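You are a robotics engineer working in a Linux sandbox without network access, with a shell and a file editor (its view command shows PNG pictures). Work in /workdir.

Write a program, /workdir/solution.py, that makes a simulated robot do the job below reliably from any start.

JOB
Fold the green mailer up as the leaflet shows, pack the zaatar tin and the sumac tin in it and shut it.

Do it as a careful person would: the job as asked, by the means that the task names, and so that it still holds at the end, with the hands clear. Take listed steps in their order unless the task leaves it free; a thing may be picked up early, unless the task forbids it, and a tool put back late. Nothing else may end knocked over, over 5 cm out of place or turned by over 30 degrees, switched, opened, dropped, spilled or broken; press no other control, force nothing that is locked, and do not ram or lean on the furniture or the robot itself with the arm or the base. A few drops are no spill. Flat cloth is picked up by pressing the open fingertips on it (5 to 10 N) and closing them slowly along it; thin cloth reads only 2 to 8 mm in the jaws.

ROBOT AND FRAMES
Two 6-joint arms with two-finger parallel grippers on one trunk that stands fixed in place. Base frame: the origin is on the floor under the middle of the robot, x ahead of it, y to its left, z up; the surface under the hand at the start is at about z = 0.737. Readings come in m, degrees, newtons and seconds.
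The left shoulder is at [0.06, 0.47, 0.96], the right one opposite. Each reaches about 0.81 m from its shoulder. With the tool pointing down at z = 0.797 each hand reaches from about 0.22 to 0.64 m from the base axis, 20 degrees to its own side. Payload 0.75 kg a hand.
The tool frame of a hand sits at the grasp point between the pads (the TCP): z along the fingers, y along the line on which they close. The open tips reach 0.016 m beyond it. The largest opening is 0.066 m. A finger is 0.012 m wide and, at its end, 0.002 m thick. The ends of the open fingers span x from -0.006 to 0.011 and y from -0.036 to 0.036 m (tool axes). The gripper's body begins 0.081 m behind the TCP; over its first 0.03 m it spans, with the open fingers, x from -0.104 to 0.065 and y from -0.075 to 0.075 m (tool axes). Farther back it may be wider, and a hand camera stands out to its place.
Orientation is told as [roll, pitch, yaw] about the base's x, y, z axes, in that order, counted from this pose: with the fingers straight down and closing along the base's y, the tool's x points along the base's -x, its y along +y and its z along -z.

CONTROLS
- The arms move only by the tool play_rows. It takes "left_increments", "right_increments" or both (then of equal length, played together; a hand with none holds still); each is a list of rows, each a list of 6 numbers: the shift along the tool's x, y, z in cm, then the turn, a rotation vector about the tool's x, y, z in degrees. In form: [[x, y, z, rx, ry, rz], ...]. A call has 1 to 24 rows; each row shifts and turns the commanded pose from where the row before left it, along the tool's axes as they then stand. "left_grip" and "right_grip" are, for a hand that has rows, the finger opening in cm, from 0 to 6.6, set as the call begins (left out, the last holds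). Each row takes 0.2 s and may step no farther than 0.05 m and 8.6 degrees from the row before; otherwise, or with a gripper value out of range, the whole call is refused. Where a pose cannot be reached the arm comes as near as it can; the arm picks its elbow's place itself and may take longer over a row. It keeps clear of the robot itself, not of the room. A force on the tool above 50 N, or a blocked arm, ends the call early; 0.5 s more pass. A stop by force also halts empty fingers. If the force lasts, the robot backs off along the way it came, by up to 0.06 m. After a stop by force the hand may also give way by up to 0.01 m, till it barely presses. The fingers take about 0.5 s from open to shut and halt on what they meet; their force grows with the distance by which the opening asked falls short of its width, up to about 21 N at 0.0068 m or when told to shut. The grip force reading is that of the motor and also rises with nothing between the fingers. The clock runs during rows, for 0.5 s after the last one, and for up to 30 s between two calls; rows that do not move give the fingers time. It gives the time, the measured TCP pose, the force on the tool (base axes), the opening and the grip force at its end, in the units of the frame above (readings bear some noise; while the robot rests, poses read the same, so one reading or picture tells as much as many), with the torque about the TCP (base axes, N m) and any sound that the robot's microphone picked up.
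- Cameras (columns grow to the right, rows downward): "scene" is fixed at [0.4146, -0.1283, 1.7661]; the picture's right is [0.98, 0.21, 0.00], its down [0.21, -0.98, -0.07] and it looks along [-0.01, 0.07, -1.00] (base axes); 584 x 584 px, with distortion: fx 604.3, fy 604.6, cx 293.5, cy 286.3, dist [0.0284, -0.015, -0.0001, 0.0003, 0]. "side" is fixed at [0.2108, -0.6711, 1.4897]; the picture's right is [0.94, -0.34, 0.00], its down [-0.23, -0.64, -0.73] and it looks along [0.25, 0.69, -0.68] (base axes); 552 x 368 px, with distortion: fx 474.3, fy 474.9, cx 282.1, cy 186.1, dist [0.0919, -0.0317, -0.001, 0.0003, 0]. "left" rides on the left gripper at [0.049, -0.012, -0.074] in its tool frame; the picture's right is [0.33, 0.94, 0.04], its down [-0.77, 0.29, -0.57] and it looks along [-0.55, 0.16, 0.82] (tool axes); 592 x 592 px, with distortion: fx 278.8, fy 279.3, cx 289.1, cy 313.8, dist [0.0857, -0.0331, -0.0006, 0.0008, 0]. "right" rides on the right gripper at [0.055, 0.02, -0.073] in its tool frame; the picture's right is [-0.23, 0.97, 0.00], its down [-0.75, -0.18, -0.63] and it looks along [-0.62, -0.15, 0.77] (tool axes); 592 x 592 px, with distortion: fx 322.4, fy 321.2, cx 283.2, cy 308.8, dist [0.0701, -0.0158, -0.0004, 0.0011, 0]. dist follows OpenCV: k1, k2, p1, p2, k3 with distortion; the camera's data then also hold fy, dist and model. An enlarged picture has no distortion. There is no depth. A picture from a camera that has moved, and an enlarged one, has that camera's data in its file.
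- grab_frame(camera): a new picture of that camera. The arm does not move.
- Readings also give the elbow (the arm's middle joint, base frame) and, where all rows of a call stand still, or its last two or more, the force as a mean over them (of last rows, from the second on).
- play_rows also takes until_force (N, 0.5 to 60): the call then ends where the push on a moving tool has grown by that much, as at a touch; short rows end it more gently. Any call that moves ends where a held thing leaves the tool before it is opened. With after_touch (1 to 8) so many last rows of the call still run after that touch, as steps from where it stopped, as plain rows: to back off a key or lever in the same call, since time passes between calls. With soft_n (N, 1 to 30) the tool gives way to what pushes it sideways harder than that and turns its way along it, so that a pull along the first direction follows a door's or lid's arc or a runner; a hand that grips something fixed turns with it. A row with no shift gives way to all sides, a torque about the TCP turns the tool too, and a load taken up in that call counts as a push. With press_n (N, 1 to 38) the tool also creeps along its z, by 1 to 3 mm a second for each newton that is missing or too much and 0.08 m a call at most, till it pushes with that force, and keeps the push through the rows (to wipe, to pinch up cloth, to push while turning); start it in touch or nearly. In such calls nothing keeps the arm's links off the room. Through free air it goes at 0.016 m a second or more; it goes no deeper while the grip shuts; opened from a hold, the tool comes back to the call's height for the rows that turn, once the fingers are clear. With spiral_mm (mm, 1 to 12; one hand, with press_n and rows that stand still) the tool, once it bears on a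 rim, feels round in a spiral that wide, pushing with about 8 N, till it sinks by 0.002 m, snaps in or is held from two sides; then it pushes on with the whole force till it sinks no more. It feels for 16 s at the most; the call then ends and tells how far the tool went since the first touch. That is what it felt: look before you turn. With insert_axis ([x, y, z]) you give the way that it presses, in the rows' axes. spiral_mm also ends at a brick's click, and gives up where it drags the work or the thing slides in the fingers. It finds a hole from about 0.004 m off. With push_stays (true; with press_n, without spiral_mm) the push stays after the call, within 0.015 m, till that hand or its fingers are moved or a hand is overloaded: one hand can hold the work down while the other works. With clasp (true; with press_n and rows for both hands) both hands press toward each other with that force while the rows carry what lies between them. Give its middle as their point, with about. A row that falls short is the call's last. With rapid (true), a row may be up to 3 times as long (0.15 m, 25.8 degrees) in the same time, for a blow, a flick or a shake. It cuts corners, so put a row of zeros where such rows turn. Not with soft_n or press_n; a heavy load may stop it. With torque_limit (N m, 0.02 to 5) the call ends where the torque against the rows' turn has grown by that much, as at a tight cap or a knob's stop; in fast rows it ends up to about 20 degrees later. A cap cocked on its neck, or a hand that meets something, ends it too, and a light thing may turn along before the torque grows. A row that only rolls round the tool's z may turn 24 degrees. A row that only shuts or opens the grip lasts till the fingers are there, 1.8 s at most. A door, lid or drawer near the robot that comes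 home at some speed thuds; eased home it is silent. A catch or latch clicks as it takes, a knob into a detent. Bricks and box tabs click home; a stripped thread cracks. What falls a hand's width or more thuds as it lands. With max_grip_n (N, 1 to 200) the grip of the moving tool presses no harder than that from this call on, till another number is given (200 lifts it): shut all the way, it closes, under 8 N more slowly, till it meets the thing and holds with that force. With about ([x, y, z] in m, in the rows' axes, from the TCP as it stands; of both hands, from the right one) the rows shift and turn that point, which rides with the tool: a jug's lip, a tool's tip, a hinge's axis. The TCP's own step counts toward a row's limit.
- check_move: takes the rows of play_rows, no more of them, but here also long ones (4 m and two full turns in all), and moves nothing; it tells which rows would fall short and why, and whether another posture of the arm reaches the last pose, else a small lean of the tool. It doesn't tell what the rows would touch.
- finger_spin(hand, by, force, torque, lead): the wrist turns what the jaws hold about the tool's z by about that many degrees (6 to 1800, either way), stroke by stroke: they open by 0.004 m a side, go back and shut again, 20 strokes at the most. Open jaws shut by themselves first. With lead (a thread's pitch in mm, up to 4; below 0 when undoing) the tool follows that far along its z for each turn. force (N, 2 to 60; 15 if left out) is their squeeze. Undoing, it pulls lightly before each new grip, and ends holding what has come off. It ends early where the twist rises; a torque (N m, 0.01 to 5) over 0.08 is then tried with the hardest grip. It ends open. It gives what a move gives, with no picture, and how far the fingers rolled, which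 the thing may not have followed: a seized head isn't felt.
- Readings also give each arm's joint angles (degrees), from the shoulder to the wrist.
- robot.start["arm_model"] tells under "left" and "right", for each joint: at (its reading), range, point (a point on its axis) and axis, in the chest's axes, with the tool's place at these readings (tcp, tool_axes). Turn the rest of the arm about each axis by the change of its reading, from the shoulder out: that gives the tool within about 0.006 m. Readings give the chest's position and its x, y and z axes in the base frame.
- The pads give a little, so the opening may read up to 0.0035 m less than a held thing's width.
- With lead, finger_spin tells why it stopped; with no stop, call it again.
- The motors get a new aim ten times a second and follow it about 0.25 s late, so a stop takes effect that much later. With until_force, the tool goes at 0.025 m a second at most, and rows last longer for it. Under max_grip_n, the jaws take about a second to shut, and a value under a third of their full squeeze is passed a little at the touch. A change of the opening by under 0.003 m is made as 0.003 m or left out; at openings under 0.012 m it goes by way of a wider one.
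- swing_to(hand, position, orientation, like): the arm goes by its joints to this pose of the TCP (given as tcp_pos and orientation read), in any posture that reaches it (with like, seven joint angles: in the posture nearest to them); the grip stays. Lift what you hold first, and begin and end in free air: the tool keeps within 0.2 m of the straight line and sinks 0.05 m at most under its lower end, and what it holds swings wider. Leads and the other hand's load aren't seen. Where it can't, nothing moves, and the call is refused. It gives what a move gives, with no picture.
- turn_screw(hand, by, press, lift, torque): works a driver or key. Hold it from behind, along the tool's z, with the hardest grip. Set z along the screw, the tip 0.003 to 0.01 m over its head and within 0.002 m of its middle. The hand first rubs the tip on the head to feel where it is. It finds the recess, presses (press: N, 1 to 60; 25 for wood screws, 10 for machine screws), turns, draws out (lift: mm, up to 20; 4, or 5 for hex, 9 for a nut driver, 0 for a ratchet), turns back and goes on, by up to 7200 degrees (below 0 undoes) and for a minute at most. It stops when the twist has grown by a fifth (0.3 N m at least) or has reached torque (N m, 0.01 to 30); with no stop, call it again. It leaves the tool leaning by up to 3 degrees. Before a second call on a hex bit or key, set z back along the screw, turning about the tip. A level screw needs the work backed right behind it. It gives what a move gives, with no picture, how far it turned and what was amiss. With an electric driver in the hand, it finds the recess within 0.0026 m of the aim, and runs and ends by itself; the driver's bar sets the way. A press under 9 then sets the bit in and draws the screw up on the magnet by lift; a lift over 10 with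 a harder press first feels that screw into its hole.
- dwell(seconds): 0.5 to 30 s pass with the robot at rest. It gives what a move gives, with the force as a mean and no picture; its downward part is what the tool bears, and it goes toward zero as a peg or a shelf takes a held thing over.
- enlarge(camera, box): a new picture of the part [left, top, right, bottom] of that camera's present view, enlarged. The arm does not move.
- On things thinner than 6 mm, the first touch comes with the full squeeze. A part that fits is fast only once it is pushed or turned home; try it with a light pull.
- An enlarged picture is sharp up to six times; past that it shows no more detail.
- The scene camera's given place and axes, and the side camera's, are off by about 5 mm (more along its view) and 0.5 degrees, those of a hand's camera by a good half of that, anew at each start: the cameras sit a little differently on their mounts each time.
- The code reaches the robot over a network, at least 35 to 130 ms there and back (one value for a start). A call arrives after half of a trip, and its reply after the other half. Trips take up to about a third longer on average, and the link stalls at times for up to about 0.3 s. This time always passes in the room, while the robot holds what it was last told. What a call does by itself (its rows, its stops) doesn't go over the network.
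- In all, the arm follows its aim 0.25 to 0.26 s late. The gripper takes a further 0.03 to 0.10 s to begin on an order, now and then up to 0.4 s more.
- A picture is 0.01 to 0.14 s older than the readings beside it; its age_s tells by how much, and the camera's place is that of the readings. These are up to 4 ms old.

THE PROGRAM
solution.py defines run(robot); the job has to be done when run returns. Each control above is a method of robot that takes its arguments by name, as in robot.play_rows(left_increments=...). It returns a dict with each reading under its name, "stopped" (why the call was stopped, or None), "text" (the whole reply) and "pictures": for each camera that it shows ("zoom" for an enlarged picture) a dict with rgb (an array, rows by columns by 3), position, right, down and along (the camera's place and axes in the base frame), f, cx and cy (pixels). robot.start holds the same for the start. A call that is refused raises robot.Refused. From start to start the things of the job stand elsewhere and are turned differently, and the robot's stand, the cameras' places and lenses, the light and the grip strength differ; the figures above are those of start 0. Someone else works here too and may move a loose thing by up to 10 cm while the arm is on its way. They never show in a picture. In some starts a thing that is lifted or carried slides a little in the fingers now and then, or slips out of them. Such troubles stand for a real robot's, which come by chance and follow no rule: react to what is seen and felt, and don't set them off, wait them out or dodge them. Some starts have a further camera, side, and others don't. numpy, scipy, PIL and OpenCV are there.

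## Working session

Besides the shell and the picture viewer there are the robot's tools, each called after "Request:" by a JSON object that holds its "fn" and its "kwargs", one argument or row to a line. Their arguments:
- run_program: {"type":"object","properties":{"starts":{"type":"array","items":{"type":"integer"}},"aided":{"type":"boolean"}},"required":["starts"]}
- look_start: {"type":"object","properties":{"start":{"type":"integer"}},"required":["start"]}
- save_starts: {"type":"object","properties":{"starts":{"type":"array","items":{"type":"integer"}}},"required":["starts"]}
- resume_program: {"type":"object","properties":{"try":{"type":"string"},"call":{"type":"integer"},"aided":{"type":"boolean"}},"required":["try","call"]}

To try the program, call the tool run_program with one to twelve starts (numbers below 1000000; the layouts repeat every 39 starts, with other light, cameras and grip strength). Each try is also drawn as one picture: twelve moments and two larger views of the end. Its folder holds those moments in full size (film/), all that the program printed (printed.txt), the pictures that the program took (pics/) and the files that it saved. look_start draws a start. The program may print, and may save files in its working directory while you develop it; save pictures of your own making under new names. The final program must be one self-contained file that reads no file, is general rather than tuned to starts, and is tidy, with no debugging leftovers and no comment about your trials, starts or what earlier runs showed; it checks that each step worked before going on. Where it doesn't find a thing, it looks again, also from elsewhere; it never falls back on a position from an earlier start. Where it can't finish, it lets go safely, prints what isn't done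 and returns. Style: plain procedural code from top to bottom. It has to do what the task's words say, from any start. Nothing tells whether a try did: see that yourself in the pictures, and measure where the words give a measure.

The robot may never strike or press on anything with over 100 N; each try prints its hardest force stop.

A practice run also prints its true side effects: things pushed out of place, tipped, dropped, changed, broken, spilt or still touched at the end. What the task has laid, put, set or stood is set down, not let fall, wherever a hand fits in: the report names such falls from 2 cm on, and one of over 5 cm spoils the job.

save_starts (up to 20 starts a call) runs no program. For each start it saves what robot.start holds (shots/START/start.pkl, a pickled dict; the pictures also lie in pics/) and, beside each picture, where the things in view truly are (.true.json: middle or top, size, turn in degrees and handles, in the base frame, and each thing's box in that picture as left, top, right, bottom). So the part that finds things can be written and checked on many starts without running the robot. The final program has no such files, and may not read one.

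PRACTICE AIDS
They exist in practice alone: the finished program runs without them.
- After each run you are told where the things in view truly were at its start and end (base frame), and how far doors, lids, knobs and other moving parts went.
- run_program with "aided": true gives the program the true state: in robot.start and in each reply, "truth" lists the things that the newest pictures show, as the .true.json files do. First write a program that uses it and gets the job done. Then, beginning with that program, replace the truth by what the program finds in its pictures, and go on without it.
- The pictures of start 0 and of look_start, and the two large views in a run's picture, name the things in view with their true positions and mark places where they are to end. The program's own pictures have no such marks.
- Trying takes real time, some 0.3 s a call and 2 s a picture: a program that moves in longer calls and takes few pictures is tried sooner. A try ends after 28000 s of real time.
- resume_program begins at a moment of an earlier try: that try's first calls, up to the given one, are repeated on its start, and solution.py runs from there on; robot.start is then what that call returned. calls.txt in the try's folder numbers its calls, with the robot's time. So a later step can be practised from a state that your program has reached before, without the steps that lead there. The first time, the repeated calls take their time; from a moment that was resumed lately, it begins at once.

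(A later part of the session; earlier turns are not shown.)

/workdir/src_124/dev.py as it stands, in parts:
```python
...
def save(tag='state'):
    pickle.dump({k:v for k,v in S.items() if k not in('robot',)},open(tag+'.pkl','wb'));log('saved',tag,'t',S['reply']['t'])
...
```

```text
truly, parts that move: green mailer left inner wall turns from 90 (shut) to 0 (open) degrees: 0 at the start, 0 to 108.9 on the way, 89.3 at the end; green mailer left wall top turns from 90 (shut) to 0 (open) degrees: 0 at the start, -0.3 to 91.8 on the way, 89.9 at the end; green mailer left outer wall turns from 90 (shut) to 0 (open) degrees: -0 at the start, -0.7 to 90.5 on the way, 89.5 at the end; green mailer left front ear turns from 90 (shut) to 0 (open) degrees: -0 at the start, -0 to 172 on the way, 89.5 at the end; green mailer left back ear turns from 90 (shut) to 0 (open) degrees: 0 at the start, -1.6 to 164.3 on the way, 89.5 at the end; green mailer right back ear turns from 90 (shut) to 0 (open) degrees: 0 at the start, -1.3 to 171.7 on the way, 89.5 at the end; green mailer back wall turns from 90 (shut) to 0 (open) degrees: -0 at the start, -0 to 92.3 on the way, 91.2 at the end; green mailer right outer wall turns from 90 (shut) to 0 (open) degrees: -0 at the start, -0 to 90.5 on the way, 89.5 at the end

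start 402: the program ran to its end; ended at 1153 s after 994 calls; force stops 0; side effects: none; picture: runs/124_start402/film.png
truly, at the start (base frame, m): green mailer middle [0.337, -0.21, 0.748], turned -100.0 degrees; zaatar tin middle [0.388, 0.109, 0.769], turned 123.0 degrees; green mailer inside top [0.341, -0.211, 0.749], turned -100.0 degrees; sumac tin middle [0.289, 0.133, 0.769], turned 161.0 degrees; narrow beech board middle [0.329, 0.125, 0.751], turned -93.0 degrees; green mailer back wall middle [0.422, -0.226, 0.748], turned to -0.0 degrees (shut 90.0, open 0.0); green mailer left inner wall middle [0.369, -0.031, 0.748], turned to 0.0 degrees (shut 90.0, open 0.0); green mailer lid middle [0.506, -0.241, 0.748], turned to -0.0 degrees (shut 90.0, open 0.0); green mailer right back ear middle [0.4, -0.34, 0.748], turned to 0.0 degrees (shut 90.0, open 0.0); green mailer left wall top middle [0.364, -0.061, 0.748], turned to 0.0 degrees (shut 90.0, open 0.0); green mailer right lid wing middle [0.489, -0.342, 0.748], turned to 0.0 degrees (shut 90.0, open 0.0); green mailer right outer wall middle [0.315, -0.329, 0.748], turned to -0.0 degrees (shut 90.0, open 0.0); green mailer left outer wall middle [0.359, -0.091, 0.748], turned to -0.0 degrees (shut 90.0, open 0.0); green mailer left back ear middle [0.441, -0.111, 0.748], turned to 0.0 degrees (shut 90.0, open 0.0); green mailer left front ear middle [0.274, -0.081, 0.748], turned to -0.0 degrees (shut 90.0, open 0.0); green mailer right wall top middle [0.31, -0.36, 0.748], turned to 0.0 degrees (shut 90.0, open 0.0)
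truly, at the end (base frame, m): green mailer middle [0.381, -0.072, 0.748], turned -95.0 degrees; zaatar tin middle [0.388, -0.113, 0.762], turned 58.0 degrees; green mailer inside top [0.385, -0.072, 0.749], turned -95.0 degrees; sumac tin middle [0.39, -0.036, 0.762], turned 96.0 degrees; green mailer right wall top middle [0.374, -0.162, 0.803], turned to 85.8 degrees (shut 90.0, open 0.0); green mailer right outer wall middle [0.373, -0.165, 0.775], turned to 89.5 degrees (shut 90.0, open 0.0); green mailer right front ear middle [0.34, -0.159, 0.774], turned to 89.5 degrees (shut 90.0, open 0.0); green mailer right inner wall middle [0.374, -0.158, 0.776], turned to 93.5 degrees (shut 90.0, open 0.0); green mailer right lid wing middle [0.374, -0.154, 0.78], turned to 88.8 degrees (shut 90.0, open 0.0); green mailer right back ear middle [0.406, -0.164, 0.773], turned to 89.5 degrees (shut 90.0, open 0.0); narrow beech board middle [0.324, 0.123, 0.751], turned -93.0 degrees; green mailer lid middle [0.381, -0.072, 0.8], turned to 91.1 degrees (shut 90.0, open 0.0); green mailer front wall middle [0.322, -0.067, 0.775], turned to 89.2 degrees (shut 90.0, open 0.0); green mailer tuck flap middle [0.325, -0.067, 0.774], turned to 88.4 degrees (shut 90.0, open 0.0); green mailer back wall middle [0.439, -0.077, 0.775], turned to 91.2 degrees (shut 90.0, open 0.0); green mailer left wall top middle [0.388, 0.018, 0.803], turned to 92.5 degrees (shut 90.0, open 0.0)
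truly, parts that move: green mailer back wall turns from 90 (shut) to 0 (open) degrees: -0 at the start, -0 to 92.3 on the way, 91.2 at the end; green mailer left inner wall turns from 90 (shut) to 0 (open) degrees: 0 at the start, 0 to 109.9 on the way, 86.8 at the end; green mailer lid turns from 90 (shut) to 0 (open) degrees: -0 at the start, -1.9 to 91.1 on the way, 91.1 at the end; green mailer right back ear turns from 90 (shut) to 0 (open) degrees: 0 at the start, -1.1 to 167.8 on the way, 89.5 at the end; green mailer left wall top turns from 90 (shut) to 0 (open) degrees: 0 at the start, -0.4 to 93.8 on the way, 92.5 at the end; green mailer right lid wing turns from 90 (shut) to 0 (open) degrees: 0 at the start, -0.8 to 98.1 on the way, 88.8 at the end; green mailer right outer wall turns from 90 (shut) to 0 (open) degrees: -0 at the start, -0 to 94 on the way, 89.5 at the end; green mailer left outer wall turns from 90 (shut) to 0 (open) degrees: -0 at the start, -0.4 to 90.5 on the way, 89.5 at the end

start 406: the program ran to its end; ended at 1205 s after 1011 calls; force stops 0; side effects: none; picture: runs/124_start406/film.png
truly, at the start (base frame, m): green mailer middle [0.308, -0.166, 0.75], turned -82.0 degrees; zaatar tin middle [0.387, 0.2, 0.772], turned -101.0 degrees; green mailer inside top [0.312, -0.166, 0.751], turned -82.0 degrees; sumac tin middle [0.305, 0.242, 0.772], turned -67.0 degrees; green mailer back wall middle [0.394, -0.154, 0.75], turned to -0.0 degrees (shut 90.0, open 0.0); green mailer left outer wall middle [0.291, -0.046, 0.75], turned to -0.0 degrees (shut 90.0, open 0.0); green mailer left back ear middle [0.376, -0.039, 0.75], turned to 0.0 degrees (shut 90.0, open 0.0); green mailer front wall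 middle [0.223, -0.178, 0.75], turned to 0.0 degrees (shut 90.0, open 0.0); green mailer left wall top middle [0.287, -0.016, 0.75], turned to 0.0 degrees (shut 90.0, open 0.0); green mailer left front ear middle [0.208, -0.063, 0.75], turned to -0.0 degrees (shut 90.0, open 0.0); narrow beech board middle [0.356, 0.206, 0.753], turned 60.0 degrees; green mailer left inner wall middle [0.283, 0.014, 0.75], turned to 0.0 degrees (shut 90.0, open 0.0); green mailer lid middle [0.478, -0.142, 0.75], turned to -0.0 degrees (shut 90.0, open 0.0); green mailer right outer wall middle [0.325, -0.286, 0.75], turned to -0.0 degrees (shut 90.0, open 0.0); green mailer left lid wing middle [0.465, -0.041, 0.75], turned to 0.0 degrees (shut 90.0, open 0.0); green mailer right back ear middle [0.409, -0.269, 0.75], turned to 0.0 degrees (shut 90.0, open 0.0)
truly, at the end (base frame, m): green mailer middle [0.376, -0.029, 0.75], turned -96.0 degrees; zaatar tin middle [0.378, -0.068, 0.765], turned -168.0 degrees; green mailer inside top [0.38, -0.029, 0.751], turned -96.0 degrees; sumac tin middle [0.386, 0.009, 0.765], turned -135.0 degrees; narrow beech board middle [0.363, 0.217, 0.753], turned 57.0 degrees; green mailer right wall top middle [0.366, -0.119, 0.805], turned to 87.4 degrees (shut 90.0, open 0.0); green mailer right outer wall middle [0.366, -0.122, 0.778], turned to 89.5 degrees (shut 90.0, open 0.0); green mailer right front ear middle [0.333, -0.115, 0.777], turned to 89.5 degrees (shut 90.0, open 0.0); green mailer right inner wall middle [0.367, -0.115, 0.778], turned to 91.8 degrees (shut 90.0, open 0.0); green mailer right lid wing middle [0.367, -0.111, 0.783], turned to 88.8 degrees (shut 90.0, open 0.0); green mailer right back ear middle [0.398, -0.122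, 0.776], turned to 89.5 degrees (shut 90.0, open 0.0); green mailer left wall top middle [0.386, 0.061, 0.805], turned to 87.6 degrees (shut 90.0, open 0.0); green mailer left front ear middle [0.353, 0.064, 0.777], turned to 89.5 degrees (shut 90.0, open 0.0); green mailer left outer wall middle [0.387, 0.064, 0.778], turned to 89.5 degrees (shut 90.0, open 0.0); green mailer left inner wall middle [0.386, 0.057, 0.778], turned to 91.6 degrees (shut 90.0, open 0.0); green mailer left lid wing middle [0.385, 0.053, 0.783], turned to 88.8 degrees (shut 90.0, open 0.0)
truly, parts that move: green mailer back wall turns from 90 (shut) to 0 (open) degrees: -0 at the start, -0 to 92.3 on the way, 91.1 at the end; green mailer left outer wall turns from 90 (shut) to 0 (open) degrees: -0 at the start, -1 to 90.5 on the way, 89.5 at the end; green mailer left back ear turns from 90 (shut) to 0 (open) degrees: 0 at the start, -1.4 to 159.4 on the way, 89.5 at the end; green mailer front wall turns from 90 (shut) to 0 (open) degrees: 0 at the start, 0 to 90.1 on the way, 89.3 at the end; green mailer left wall top turns from 90 (shut) to 0 (open) degrees: 0 at the start, -0.4 to 90.8 on the way, 87.6 at the end; green mailer left front ear turns from 90 (shut) to 0 (open) degrees: -0 at the start, -0 to 172 on the way, 89.5 at the end; green mailer left inner wall turns from 90 (shut) to 0 (open) degrees: 0 at the start, 0 to 109.2 on the way, 91.6 at the end; green mailer lid turns from 90 (shut) to 0 (open) degrees: -0 at the start, -2.1 to 91.2 on the way, 91.2 at the end

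start 409: the program ran to its end; ended at 1247 s after 1029 calls; force stops 0; side effects: none; picture: runs/124_start409/film.png
truly, at the start (base frame, m): green mailer middle [0.377, -0.246, 0.743], turned -88.0 degrees; zaatar tin middle [0.357, 0.044, 0.766], turned 69.0 degrees; green mailer inside top [0.381, -0.246, 0.745], turned -88.0 degrees; sumac tin middle [0.46, 0.023, 0.766], turned 129.0 degrees; green mailer right back ear middle [0.466, -0.359, 0.743], turned to 0.0 degrees (shut 90.0, open 0.0); green mailer right outer wall middle [0.381, -0.367, 0.743], turned to -0.0 degrees (shut 90.0, open 0.0); green mailer back wall middle [0.464, -0.243, 0.743], turned to -0.0 degrees (shut 90.0, open 0.0); green mailer right wall top middle [0.382, -0.398, 0.743], turned to 0.0 degrees (shut 90.0, open 0.0); green mailer right lid wing middle [0.554, -0.342, 0.743], turned to 0.0 degrees (shut 90.0, open 0.0); green mailer right inner wall middle [0.384, -0.428, 0.743], turned to 0.0 degrees (shut 90.0, open 0.0); green mailer lid middle [0.548, -0.24, 0.743], turned to -0.0 degrees (shut 90.0, open 0.0); green mailer right front ear middle [0.296, -0.365, 0.743], turned to -0.0 degrees (shut 90.0, open 0.0); green mailer front wall middle [0.291, -0.249, 0.743], turned to 0.0 degrees (shut 90.0, open 0.0); green mailer left back ear middle [0.458, -0.127, 0.743], turned to 0.0 degrees (shut 90.0, open 0.0); green mailer left inner wall middle [0.37, -0.064, 0.743], turned to 0.0 degrees (shut 90.0, open 0.0); green mailer tuck flap middle [0.63, -0.237, 0.743], turned to -0.0 degrees (shut 90.0, open 0.0)
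truly, at the end (base frame, m): green mailer middle [0.368, -0.159, 0.743], turned -92.0 degrees; zaatar tin middle [0.38, -0.177, 0.759], turned 9.0 degrees; green mailer inside top [0.372, -0.159, 0.745], turned -92.0 degrees; sumac tin middle [0.382, -0.106, 0.759], turned 62.0 degrees; green mailer right wall top middle [0.365, -0.249, 0.798], turned to 90.6 degrees (shut 90.0, open 0.0); green mailer right outer wall middle [0.365, -0.252, 0.771], turned to 89.5 degrees (shut 90.0, open 0.0); green mailer right front ear middle [0.332, -0.248, 0.77], turned to 89.5 degrees (shut 90.0, open 0.0); green mailer right lid wing middle [0.365, -0.241, 0.776], turned to 88.8 degrees (shut 90.0, open 0.0); green mailer right inner wall middle [0.365, -0.245, 0.771], turned to 88.7 degrees (shut 90.0, open 0.0); green mailer right back ear middle [0.397, -0.25, 0.769], turned to 89.5 degrees (shut 90.0, open 0.0); green mailer lid middle [0.369, -0.159, 0.796], turned to 91.3 degrees (shut 90.0, open 0.0); green mailer front wall middle [0.309, -0.156, 0.771], turned to 89.4 degrees (shut 90.0, open 0.0); green mailer tuck flap middle [0.312, -0.157, 0.77], turned to 88.2 degrees (shut 90.0, open 0.0); green mailer back wall middle [0.427, -0.161, 0.771], turned to 90.9 degrees (shut 90.0, open 0.0); green mailer left wall top middle [0.372, -0.069, 0.799], turned to 88.5 degrees (shut 90.0, open 0.0); green mailer left lid wing middle [0.371, -0.076, 0.776], turned to 88.8 degrees (shut 90.0, open 0.0)
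truly, parts that move: green mailer right back ear turns from 90 (shut) to 0 (open) degrees: 0 at the start, -1.3 to 163 on the way, 89.5 at the end; green mailer right outer wall turns from 90 (shut) to 0 (open) degrees: -0 at the start, -0 to 92.1 on the way, 89.5 at the end; green mailer back wall turns from 90 (shut) to 0 (open) degrees: -0 at the start, -0 to 92.3 on the way, 90.9 at the end; green mailer right wall top turns from 90 (shut) to 0 (open) degrees: 0 at the start, -0.2 to 91.6 on the way, 90.6 at the end; green mailer right lid wing turns from 90 (shut) to 0 (open) degrees: 0 at the start, -0.7 to 99.3 on the way, 88.8 at the end; green mailer right inner wall turns from 90 (shut) to 0 (open) degrees: 0 at the start, 0 to 110.6 on the way, 88.7 at the end; green mailer lid turns from 90 (shut) to 0 (open) degrees: -0 at the start, -1.9 to 91.4 on the way, 91.3 at the end; green mailer right front ear turns from 90 (shut) to 0 (open) degrees: -0 at the start, -0 to 172 on the way, 89.5 at the end

start 413: the program ran to its end; ended at 1176 s after 1052 calls; force stops 0; side effects: none; picture: runs/124_start413/film.png
truly, at the start (base frame, m): green mailer middle [0.267, -0.259, 0.739], turned -118.0 degrees; zaatar tin middle [0.306, 0.048, 0.762], turned -79.0 degrees; green mailer inside top [0.27, -0.261, 0.741], turned -118.0 degrees; sumac tin middle [0.377, 0.065, 0.762], turned 155.0 degrees; narrow beech board middle [0.351, 0.053, 0.743], turned 120.0 degrees; green mailer left front ear middle [0.246, -0.117, 0.739], turned to -0.0 degrees (shut 90.0, open 0.0); green mailer left inner wall middle [0.352, -0.098, 0.739], turned to 0.0 degrees (shut 90.0, open 0.0); green mailer left wall top middle [0.338, -0.125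, 0.739], turned to 0.0 degrees (shut 90.0, open 0.0); green mailer left outer wall middle [0.323, -0.152, 0.739], turned to -0.0 degrees (shut 90.0, open 0.0); green mailer left back ear middle [0.396, -0.197, 0.739], turned to 0.0 degrees (shut 90.0, open 0.0); green mailer front wall middle [0.191, -0.219, 0.739], turned to 0.0 degrees (shut 90.0, open 0.0); green mailer right back ear middle [0.288, -0.402, 0.739], turned to 0.0 degrees (shut 90.0, open 0.0); green mailer back wall middle [0.343, -0.3, 0.739], turned to -0.0 degrees (shut 90.0, open 0.0); green mailer right lid wing middle [0.372, -0.43, 0.739], turned to 0.0 degrees (shut 90.0, open 0.0); green mailer lid middle [0.418, -0.34, 0.739], turned to -0.0 degrees (shut 90.0, open 0.0); green mailer right outer wall middle [0.21, -0.366, 0.739], turned to -0.0 degrees (shut 90.0, open 0.0)
truly, at the end (base frame, m): green mailer middle [0.358, -0.183, 0.739], turned -95.0 degrees; zaatar tin middle [0.362, -0.228, 0.755], turned -131.0 degrees; green mailer inside top [0.361, -0.184, 0.741], turned -95.0 degrees; sumac tin middle [0.367, -0.145, 0.755], turned 89.0 degrees; green mailer right wall top middle [0.349, -0.273, 0.794], turned to 88.6 degrees (shut 90.0, open 0.0); green mailer right outer wall middle [0.349, -0.277, 0.767], turned to 89.5 degrees (shut 90.0, open 0.0); green mailer right lid wing middle [0.35, -0.265, 0.772], turned to 88.8 degrees (shut 90.0, open 0.0); green mailer right inner wall middle [0.35, -0.269, 0.767], turned to 90.7 degrees (shut 90.0, open 0.0); green mailer right back ear middle [0.382, -0.276, 0.765], turned to 89.5 degrees (shut 90.0, open 0.0); green mailer lid middle [0.358, -0.183, 0.792], turned to 91.0 degrees (shut 90.0, open 0.0); green mailer front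 wall middle [0.298, -0.178, 0.766], turned to 89.2 degrees (shut 90.0, open 0.0); green mailer tuck flap middle [0.301, -0.178, 0.766], turned to 88.5 degrees (shut 90.0, open 0.0); green mailer back wall middle [0.416, -0.189, 0.767], turned to 91.2 degrees (shut 90.0, open 0.0); green mailer left wall top middle [0.366, -0.094, 0.794], turned to 93.6 degrees (shut 90.0, open 0.0); green mailer left lid wing middle [0.365, -0.101, 0.772], turned to 88.8 degrees (shut 90.0, open 0.0); green mailer left inner wall middle [0.365, -0.097, 0.767], turned to 85.7 degrees (shut 90.0, open 0.0)
truly, parts that move: green mailer left front ear turns from 90 (shut) to 0 (open) degrees: -0 at the start, -0 to 172 on the way, 89.5 at the end; green mailer left inner wall turns from 90 (shut) to 0 (open) degrees: 0 at the start, 0 to 110 on the way, 85.7 at the end; green mailer left wall top turns from 90 (shut) to 0 (open) degrees: 0 at the start, -0.4 to 94.9 on the way, 93.6 at the end; green mailer left outer wall turns from 90 (shut) to 0 (open) degrees: -0 at the start, -1.6 to 90.5 on the way, 89.5 at the end; green mailer left back ear turns from 90 (shut) to 0 (open) degrees: 0 at the start, -0.9 to 161.7 on the way, 89.5 at the end; green mailer front wall turns from 90 (shut) to 0 (open) degrees: 0 at the start, 0 to 90.1 on the way, 89.2 at the end; green mailer right back ear turns from 90 (shut) to 0 (open) degrees: 0 at the start, -1.3 to 165.3 on the way, 89.5 at the end; green mailer back wall turns from 90 (shut) to 0 (open) degrees: -0 at the start, -0 to 92.3 on the way, 91.2 at the end

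start 417: the program ran to its end; ended at 1096 s after 908 calls; force stops 0; side effects: none; picture: runs/124_start417/film.png
truly, at the start (base frame, m): green mailer middle [0.327, -0.068, 0.741], turned -85.0 degrees; zaatar tin middle [0.282, 0.284, 0.764], turned -113.0 degrees; green mailer inside top [0.331, -0.067, 0.742], turned -85.0 degrees; sumac tin middle [0.355, 0.295, 0.764], turned 153.0 degrees; narrow beech board middle [0.328, 0.286, 0.744], turned 80.0 degrees; spray bottle middle [0.59, 0.49, 0.874], turned -136.0 degrees; green mailer front wall middle [0.241, -0.075, 0.741], turned to 0.0 degrees (shut 90.0, open 0.0); green mailer left inner wall middle [0.312, 0.114, 0.741], turned to 0.0 degrees (shut 90.0, open 0.0); green mailer right front ear middle [0.252, -0.19, 0.741], turned to -0.0 degrees (shut 90.0, open 0.0); green mailer left front ear middle [0.233, 0.041, 0.741], turned to -0.0 degrees (shut 90.0, open 0.0); green mailer right outer wall middle [0.337, -0.188, 0.741], turned to -0.0 degrees (shut 90.0, open 0.0); green mailer left outer wall middle [0.317, 0.053, 0.741], turned to -0.0 degrees (shut 90.0, open 0.0); green mailer back wall middle [0.414, -0.061, 0.741], turned to -0.0 degrees (shut 90.0, open 0.0); wooden mill handle middle [0.678, 0.341, 0.785], turned 23.0 degrees; green mailer right wall top middle [0.34, -0.219, 0.741], turned to 0.0 degrees (shut 90.0, open 0.0); green mailer left wall top middle [0.315, 0.084, 0.741], turned to 0.0 degrees (shut 90.0, open 0.0)
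truly, at the end (base frame, m): green mailer middle [0.368, -0.003, 0.741], turned -91.0 degrees; zaatar tin middle [0.38, -0.05, 0.757], turned 79.0 degrees; green mailer inside top [0.372, -0.003, 0.742], turned -91.0 degrees; sumac tin middle [0.377, 0.028, 0.757], turned 95.0 degrees; narrow beech board middle [0.328, 0.286, 0.744], turned 80.0 degrees; spray bottle middle [0.59, 0.49, 0.874], turned -136.0 degrees; green mailer right wall top middle [0.367, -0.093, 0.796], turned to 87.8 degrees (shut 90.0, open 0.0); green mailer left wall top middle [0.369, 0.087, 0.796], turned to 92.2 degrees (shut 90.0, open 0.0); green mailer right outer wall middle [0.367, -0.097, 0.768], turned to 89.5 degrees (shut 90.0, open 0.0); green mailer right front ear middle [0.334, -0.093, 0.767], turned to 89.5 degrees (shut 90.0, open 0.0); green mailer right inner wall middle [0.367, -0.09, 0.769], turned to 91.5 degrees (shut 90.0, open 0.0); green mailer right lid wing middle [0.367, -0.086, 0.773], turned to 88.8 degrees (shut 90.0, open 0.0); green mailer right back ear middle [0.4, -0.094, 0.766], turned to 89.5 degrees (shut 90.0, open 0.0); green mailer left outer wall middle [0.369, 0.09, 0.768], turned to 89.5 degrees (shut 90.0, open 0.0); green mailer left front ear middle [0.335, 0.087, 0.767], turned to 89.5 degrees (shut 90.0, open 0.0); green mailer left inner wall middle [0.369, 0.083, 0.768], turned to 87.1 degrees (shut 90.0, open 0.0)
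truly, parts that move: green mailer front wall turns from 90 (shut) to 0 (open) degrees: 0 at the start, 0 to 90.1 on the way, 89.1 at the end; green mailer left inner wall turns from 90 (shut) to 0 (open) degrees: 0 at the start, 0 to 109.9 on the way, 87.1 at the end; green mailer right front ear turns from 90 (shut) to 0 (open) degrees: -0 at the start, -0 to 172 on the way, 89.5 at the end; green mailer left front ear turns from 90 (shut) to 0 (open) degrees: -0 at the start, -0 to 172 on the way, 89.5 at the end; green mailer right outer wall turns from 90 (shut) to 0 (open) degrees: -0 at the start, -0 to 92.1 on the way, 89.5 at the end; green mailer left outer wall turns from 90 (shut) to 0 (open) degrees: -0 at the start, -1 to 90.5 on the way, 89.5 at the end; green mailer back wall turns from 90 (shut) to 0 (open) degrees: -0 at the start, -0 to 92.3 on the way, 91.4 at the end; green mailer right wall top turns from 90 (shut) to 0 (open) degrees: 0 at the start, -0.1 to 92.5 on the way, 87.8 at the end

start 421: the program ran to its end; ended at 1337 s after 1115 calls; force stops 0; side effects: none; picture: runs/124_start421/film.png
truly, at the start (base frame, m): green mailer middle [0.277, -0.259, 0.751], turned -91.0 degrees; zaatar tin middle [0.427, -0.012, 0.773], turned -162.0 degrees; green mailer inside top [0.281, -0.259, 0.753], turned -91.0 degrees; sumac tin middle [0.329, 0.06, 0.773], turned 98.0 degrees; narrow beech board middle [0.372, 0.028, 0.754], turned -104.0 degrees; green mailer left inner wall middle [0.282, -0.076, 0.751], turned to 0.0 degrees (shut 90.0, open 0.0); green mailer left wall top middle [0.281, -0.107, 0.751], turned to 0.0 degrees (shut 90.0, open 0.0); green mailer left back ear middle [0.365, -0.145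, 0.751], turned to 0.0 degrees (shut 90.0, open 0.0); green mailer left outer wall middle [0.28, -0.138, 0.751], turned to -0.0 degrees (shut 90.0, open 0.0); green mailer left lid wing middle [0.452, -0.161, 0.751], turned to 0.0 degrees (shut 90.0, open 0.0); green mailer left front ear middle [0.195, -0.14, 0.751], turned to -0.0 degrees (shut 90.0, open 0.0); green mailer back wall middle [0.364, -0.261, 0.751], turned to -0.0 degrees (shut 90.0, open 0.0); green mailer right back ear middle [0.359, -0.377, 0.751], turned to 0.0 degrees (shut 90.0, open 0.0); green mailer right lid wing middle [0.447, -0.365, 0.751], turned to 0.0 degrees (shut 90.0, open 0.0); green mailer right outer wall middle [0.274, -0.379, 0.751], turned to -0.0 degrees (shut 90.0, open 0.0); green mailer right wall top middle [0.273, -0.41, 0.751], turned to 0.0 degrees (shut 90.0, open 0.0)
truly, at the end (base frame, m): green mailer middle [0.361, -0.19, 0.751], turned -91.0 degrees; zaatar tin middle [0.372, -0.22, 0.766], turned 130.0 degrees; green mailer inside top [0.365, -0.19, 0.753], turned -91.0 degrees; sumac tin middle [0.373, -0.136, 0.766], turned 26.0 degrees; green mailer right wall top middle [0.36, -0.28, 0.806], turned to 87.8 degrees (shut 90.0, open 0.0); green mailer right outer wall middle [0.36, -0.283, 0.779], turned to 89.5 degrees (shut 90.0, open 0.0); green mailer right lid wing middle [0.36, -0.272, 0.784], turned to 88.8 degrees (shut 90.0, open 0.0); green mailer right front ear middle [0.327, -0.279, 0.778], turned to 89.5 degrees (shut 90.0, open 0.0); green mailer right inner wall middle [0.36, -0.276, 0.779], turned to 91.5 degrees (shut 90.0, open 0.0); green mailer right back ear middle [0.393, -0.28, 0.777], turned to 89.5 degrees (shut 90.0, open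 0.0); green mailer lid middle [0.362, -0.19, 0.804], turned to 91.1 degrees (shut 90.0, open 0.0); green mailer front wall middle [0.302, -0.189, 0.778], turned to 89.3 degrees (shut 90.0, open 0.0); green mailer tuck flap middle [0.305, -0.189, 0.778], turned to 88.5 degrees (shut 90.0, open 0.0); green mailer back wall middle [0.42, -0.19, 0.779], turned to 91.1 degrees (shut 90.0, open 0.0); green mailer left wall top middle [0.363, -0.099, 0.806], turned to 90.6 degrees (shut 90.0, open 0.0); green mailer left lid wing middle [0.362, -0.107, 0.784], turned to 88.8 degrees (shut 90.0, open 0.0)
truly, parts that move: green mailer left inner wall turns from 90 (shut) to 0 (open) degrees: 0 at the start, 0 to 108.9 on the way, 88.6 at the end; green mailer left wall top turns from 90 (shut) to 0 (open) degrees: 0 at the start, -0.3 to 91.3 on the way, 90.6 at the end; green mailer left back ear turns from 90 (shut) to 0 (open) degrees: 0 at the start, -1.4 to 163.4 on the way, 89.5 at the end; green mailer left outer wall turns from 90 (shut) to 0 (open) degrees: -0 at the start, -1 to 90.5 on the way, 89.5 at the end; green mailer left lid wing turns from 90 (shut) to 0 (open) degrees: 0 at the start, 0 to 102.3 on the way, 88.8 at the end; green mailer left front ear turns from 90 (shut) to 0 (open) degrees: -0 at the start, -0 to 172 on the way, 89.5 at the end; green mailer back wall turns from 90 (shut) to 0 (open) degrees: -0 at the start, -0 to 92.3 on the way, 91.1 at the end; green mailer right back ear turns from 90 (shut) to 0 (open) degrees: 0 at the start, -1.3 to 168 on the way, 89.5 at the end

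start 428: the program ran to its end; ended at 281 s after 346 calls; force stops 0; side effects: none; picture: runs/124_start428/film.png
truly, at the start (base frame, m): green mailer middle [0.322, -0.23, 0.735], turned -101.0 degrees; zaatar tin middle [0.296, 0.068, 0.757], turned -16.0 degrees; green mailer inside top [0.326, -0.231, 0.737], turned -101.0 degrees; sumac tin middle [0.404, 0.047, 0.757], turned 44.0 degrees; green mailer right outer wall middle [0.299, -0.349, 0.735], turned to -0.0 degrees (shut 90.0, open 0.0); green mailer right wall top middle [0.293, -0.38, 0.735], turned to 0.0 degrees (shut 90.0, open 0.0); green mailer right inner wall middle [0.287, -0.409, 0.735], turned to 0.0 degrees (shut 90.0, open 0.0); green mailer right back ear middle [0.384, -0.36, 0.735], turned to 0.0 degrees (shut 90.0, open 0.0); green mailer right front ear middle [0.216, -0.328, 0.735], turned to -0.0 degrees (shut 90.0, open 0.0); green mailer back wall middle [0.407, -0.247, 0.735], turned to -0.0 degrees (shut 90.0, open 0.0); green mailer front wall middle [0.237, -0.214, 0.735], turned to 0.0 degrees (shut 90.0, open 0.0); green mailer right lid wing middle [0.472, -0.364, 0.735], turned to 0.0 degrees (shut 90.0, open 0.0); green mailer lid middle [0.49, -0.263, 0.735], turned to -0.0 degrees (shut 90.0, open 0.0); narrow beech board middle [0.338, 0.054, 0.739], turned -102.0 degrees; green mailer left outer wall middle [0.345, -0.112, 0.735], turned to -0.0 degrees (shut 90.0, open 0.0); green mailer left back ear middle [0.428, -0.133, 0.735], turned to 0.0 degrees (shut 90.0, open 0.0)
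truly, at the end (base frame, m): green mailer middle [0.322, -0.23, 0.735], turned -101.0 degrees; zaatar tin middle [0.296, 0.068, 0.757], turned -16.0 degrees; green mailer inside top [0.326, -0.231, 0.737], turned -101.0 degrees; sumac tin middle [0.36, 0.08, 0.769], turned 0.0 degrees; narrow beech board middle [0.338, 0.054, 0.739], turned -102.0 degrees; green mailer right wall top middle [0.293, -0.38, 0.735], turned to 0.0 degrees (shut 90.0, open 0.0); green mailer right outer wall middle [0.299, -0.349, 0.735], turned to -0.0 degrees (shut 90.0, open 0.0); green mailer right inner wall middle [0.287, -0.409, 0.735], turned to 0.0 degrees (shut 90.0, open 0.0); green mailer right back ear middle [0.384, -0.36, 0.735], turned to 0.0 degrees (shut 90.0, open 0.0); green mailer left inner wall middle [0.357, -0.052, 0.735], turned to 0.0 degrees (shut 90.0, open 0.0); green mailer right front ear middle [0.216, -0.328, 0.735], turned to -0.0 degrees (shut 90.0, open 0.0); green mailer right lid wing middle [0.472, -0.364, 0.735], turned to 0.0 degrees (shut 90.0, open 0.0); green mailer left wall top middle [0.351, -0.081, 0.735], turned to 0.0 degrees (shut 90.0, open 0.0); green mailer back wall middle [0.407, -0.247, 0.735], turned to -0.0 degrees (shut 90.0, open 0.0); green mailer left outer wall middle [0.345, -0.112, 0.735], turned to -0.0 degrees (shut 90.0, open 0.0); green mailer left front ear middle [0.26, -0.1, 0.735], turned to -0.0 degrees (shut 90.0, open 0.0)
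truly, parts that move: green mailer right outer wall turns from 90 (shut) to 0 (open) degrees: -0 at the start, -0 to -0 on the way, -0 at the end; green mailer right wall top turns from 90 (shut) to 0 (open) degrees: 0 at the start, 0 to 0 on the way, 0 at the end; green mailer right inner wall turns from 90 (shut) to 0 (open) degrees: 0 at the start, 0 to 0 on the way, 0 at the end; green mailer right back ear turns from 90 (shut) to 0 (open) degrees: 0 at the start, 0 to 0 on the way, 0 at the end; green mailer right front ear turns from 90 (shut) to 0 (open) degrees: -0 at the start, -0 to -0 on the way, -0 at the end; green mailer back wall turns from 90 (shut) to 0 (open) degrees: -0 at the start, -0 to -0 on the way, -0 at the end; green mailer front wall turns from 90 (shut) to 0 (open) degrees: 0 at the start, 0 to 0 on the way, 0 at the end; green mailer right lid wing turns from 90 (shut) to 0 (open) degrees: 0 at the start, 0 to 0 on the way, 0 at the end
Beginning the step anew: the board is not to be seen.
Beginning the step anew: the sumac tin is not to be seen.
Beginning the step anew: the sumac tin is not to be seen.
Stopped: the sumac tin is not to be seen. Not done: making room for the blank, truing the arms, lifting the back wall, creasing the back wall, raising the front wall, folding the left ears, folding the right ears, raising the right side wall, locking the right side wall, raising the left side wall, locking the left side wall, bringing the box to the middle, packing the zaatar tin, packing the sumac tin, folding the wings and the tuck flap, shutting the lid, pushing the mailer off the board's place, putting the board back

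start 423: the program ran to its end; ended at 1261 s after 1129 calls; force stops 0; side effects: none; picture: runs/124_start423/film.png
truly, at the start (base frame, m): green mailer middle [0.305, -0.34, 0.747], turned -100.0 degrees; zaatar tin middle [0.368, 0.038, 0.771], turned 174.0 degrees; green mailer inside top [0.309, -0.341, 0.748], turned -100.0 degrees; sumac tin middle [0.367, -0.049, 0.771], turned -137.0 degrees; narrow beech board middle [0.377, -0.018, 0.751], turned 164.0 degrees; green mailer left inner wall middle [0.337, -0.161, 0.747], turned to 0.0 degrees (shut 90.0, open 0.0); green mailer left wall top middle [0.332, -0.19, 0.747], turned to 0.0 degrees (shut 90.0, open 0.0); green mailer left front ear middle [0.242, -0.211, 0.747], turned to -0.0 degrees (shut 90.0, open 0.0); green mailer left outer wall middle [0.326, -0.221, 0.747], turned to -0.0 degrees (shut 90.0, open 0.0); green mailer left back ear middle [0.409, -0.241, 0.747], turned to 0.0 degrees (shut 90.0, open 0.0); green mailer front wall middle [0.22, -0.325, 0.747], turned to 0.0 degrees (shut 90.0, open 0.0); green mailer right front ear middle [0.201, -0.439, 0.747], turned to -0.0 degrees (shut 90.0, open 0.0); green mailer right outer wall middle [0.284, -0.459, 0.747], turned to -0.0 degrees (shut 90.0, open 0.0); green mailer right wall top middle [0.278, -0.49, 0.747], turned to 0.0 degrees (shut 90.0, open 0.0); green mailer right inner wall middle [0.273, -0.519, 0.747], turned to 0.0 degrees (shut 90.0, open 0.0); green mailer right back ear middle [0.369, -0.469, 0.747], turned to 0.0 degrees (shut 90.0, open 0.0)
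truly, at the end (base frame, m): green mailer middle [0.36, -0.276, 0.747], turned -89.0 degrees; zaatar tin middle [0.374, -0.304, 0.763], turned 121.0 degrees; green mailer inside top [0.364, -0.276, 0.748], turned -89.0 degrees; sumac tin middle [0.366, -0.223, 0.763], turned 165.0 degrees; green mailer right wall top middle [0.362, -0.366, 0.802], turned to 87.0 degrees (shut 90.0, open 0.0); green mailer right lid wing middle [0.362, -0.358, 0.779], turned to 88.8 degrees (shut 90.0, open 0.0); green mailer right inner wall middle [0.362, -0.362, 0.775], turned to 92.3 degrees (shut 90.0, open 0.0); green mailer right front ear middle [0.329, -0.367, 0.773], turned to 89.5 degrees (shut 90.0, open 0.0); green mailer right outer wall middle [0.362, -0.37, 0.775], turned to 89.5 degrees (shut 90.0, open 0.0); green mailer lid middle [0.36, -0.276, 0.8], turned to 91.3 degrees (shut 90.0, open 0.0); green mailer right back ear middle [0.394, -0.365, 0.773], turned to 89.5 degrees (shut 90.0, open 0.0); green mailer front wall middle [0.3, -0.277, 0.774], turned to 89.4 degrees (shut 90.0, open 0.0); green mailer tuck flap middle [0.303, -0.277, 0.773], turned to 88.2 degrees (shut 90.0, open 0.0); green mailer back wall middle [0.418, -0.275, 0.775], turned to 91.0 degrees (shut 90.0, open 0.0); green mailer left wall top middle [0.358, -0.186, 0.802], turned to 93.5 degrees (shut 90.0, open 0.0); green mailer left lid wing middle [0.358, -0.194, 0.779], turned to 88.8 degrees (shut 90.0, open 0.0)
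truly, parts that move: green mailer left inner wall turns from 90 (shut) to 0 (open) degrees: 0 at the start, 0 to 110.2 on the way, 85.7 at the end; green mailer left wall top turns from 90 (shut) to 0 (open) degrees: 0 at the start, -0.4 to 93.7 on the way, 93.5 at the end; green mailer left front ear turns from 90 (shut) to 0 (open) degrees: -0 at the start, -0 to 172 on the way, 89.5 at the end; green mailer left outer wall turns from 90 (shut) to 0 (open) degrees: -0 at the start, -1.2 to 90.5 on the way, 89.5 at the end; green mailer left back ear turns from 90 (shut) to 0 (open) degrees: 0 at the start, -1.4 to 163.8 on the way, 89.5 at the end; green mailer front wall turns from 90 (shut) to 0 (open) degrees: 0 at the start, 0 to 90.1 on the way, 89.4 at the end; green mailer right front ear turns from 90 (shut) to 0 (open) degrees: -0 at the start, -0 to 172 on the way, 89.5 at the end; green mailer right outer wall turns from 90 (shut) to 0 (open) degrees: -0 at the start, -0 to 90.6 on the way, 89.5 at the end

start 392: the program ran to its end; ended at 1125 s after 1000 calls; force stops 0; side effects: none; picture: runs/124_start392/film.png
truly, at the start (base frame, m): green mailer middle [0.238, -0.083, 0.74], turned -77.0 degrees; zaatar tin middle [0.281, 0.164, 0.762], turned 154.0 degrees; green mailer inside top [0.242, -0.082, 0.741], turned -77.0 degrees; sumac tin middle [0.377, 0.149, 0.762], turned 38.0 degrees; green mailer right lid wing middle [0.43, -0.143, 0.74], turned to 0.0 degrees (shut 90.0, open 0.0); green mailer right back ear middle [0.347, -0.176, 0.74], turned to 0.0 degrees (shut 90.0, open 0.0); narrow beech board middle [0.324, 0.178, 0.744], turned -97.0 degrees; green mailer back wall middle [0.323, -0.063,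 0.74], turned to -0.0 degrees (shut 90.0, open 0.0); green mailer lid middle [0.405, -0.044, 0.74], turned to -0.0 degrees (shut 90.0, open 0.0); green mailer right outer wall middle [0.265, -0.2, 0.74], turned to -0.0 degrees (shut 90.0, open 0.0); green mailer right wall top middle [0.272, -0.231, 0.74], turned to 0.0 degrees (shut 90.0, open 0.0); green mailer left lid wing middle [0.384, 0.056, 0.74], turned to 0.0 degrees (shut 90.0, open 0.0); green mailer right inner wall middle [0.279, -0.26, 0.74], turned to 0.0 degrees (shut 90.0, open 0.0); green mailer tuck flap middle [0.484, -0.026, 0.74], turned to -0.0 degrees (shut 90.0, open 0.0); green mailer left back ear middle [0.295, 0.05, 0.74], turned to 0.0 degrees (shut 90.0, open 0.0); green mailer right front ear middle [0.181, -0.215, 0.74], turned to -0.0 degrees (shut 90.0, open 0.0)
truly, at the end (base frame, m): green mailer middle [0.374, -0.003, 0.74], turned -94.0 degrees; zaatar tin middle [0.377, -0.039, 0.755], turned 79.0 degrees; green mailer inside top [0.378, -0.004, 0.741], turned -94.0 degrees; sumac tin middle [0.381, 0.033, 0.755], turned -34.0 degrees; narrow beech board middle [0.327, 0.18, 0.744], turned -96.0 degrees; green mailer right wall top middle [0.368, -0.093, 0.795], turned to 92.3 degrees (shut 90.0, open 0.0); green mailer left wall top middle [0.379, 0.087, 0.795], turned to 87.7 degrees (shut 90.0, open 0.0); green mailer right outer wall middle [0.368, -0.097, 0.768], turned to 89.5 degrees (shut 90.0, open 0.0); green mailer left front ear middle [0.346, 0.089, 0.767], turned to 89.5 degrees (shut 90.0, open 0.0); green mailer left outer wall middle [0.38, 0.09, 0.768], turned to 89.5 degrees (shut 90.0, open 0.0); green mailer right inner wall middle [0.368, -0.09,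 0.768], turned to 87.0 degrees (shut 90.0, open 0.0); green mailer right lid wing middle [0.368, -0.086, 0.773], turned to 88.8 degrees (shut 90.0, open 0.0); green mailer right back ear middle [0.4, -0.095, 0.766], turned to 89.5 degrees (shut 90.0, open 0.0); green mailer left inner wall middle [0.379, 0.083, 0.768], turned to 91.6 degrees (shut 90.0, open 0.0); green mailer left lid wing middle [0.378, 0.079, 0.773], turned to 88.8 degrees (shut 90.0, open 0.0); green mailer left back ear middle [0.412, 0.084, 0.766], turned to 89.5 degrees (shut 90.0, open 0.0)
truly, parts that move: green mailer right lid wing turns from 90 (shut) to 0 (open) degrees: 0 at the start, -0.6 to 98.3 on the way, 88.8 at the end; green mailer right back ear turns from 90 (shut) to 0 (open) degrees: 0 at the start, -1.4 to 167.6 on the way, 89.5 at the end; green mailer back wall turns from 90 (shut) to 0 (open) degrees: -0 at the start, -0 to 92.3 on the way, 91.3 at the end; green mailer lid turns from 90 (shut) to 0 (open) degrees: -0 at the start, -1.4 to 91 on the way, 91 at the end; green mailer right outer wall turns from 90 (shut) to 0 (open) degrees: -0 at the start, -0 to 91.7 on the way, 89.5 at the end; green mailer right wall top turns from 90 (shut) to 0 (open) degrees: 0 at the start, -0.1 to 92.4 on the way, 92.3 at the end; green mailer left lid wing turns from 90 (shut) to 0 (open) degrees: 0 at the start, -0.1 to 101.7 on the way, 88.8 at the end; green mailer right inner wall turns from 90 (shut) to 0 (open) degrees: 0 at the start, 0 to 109.4 on the way, 87 at the end
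```

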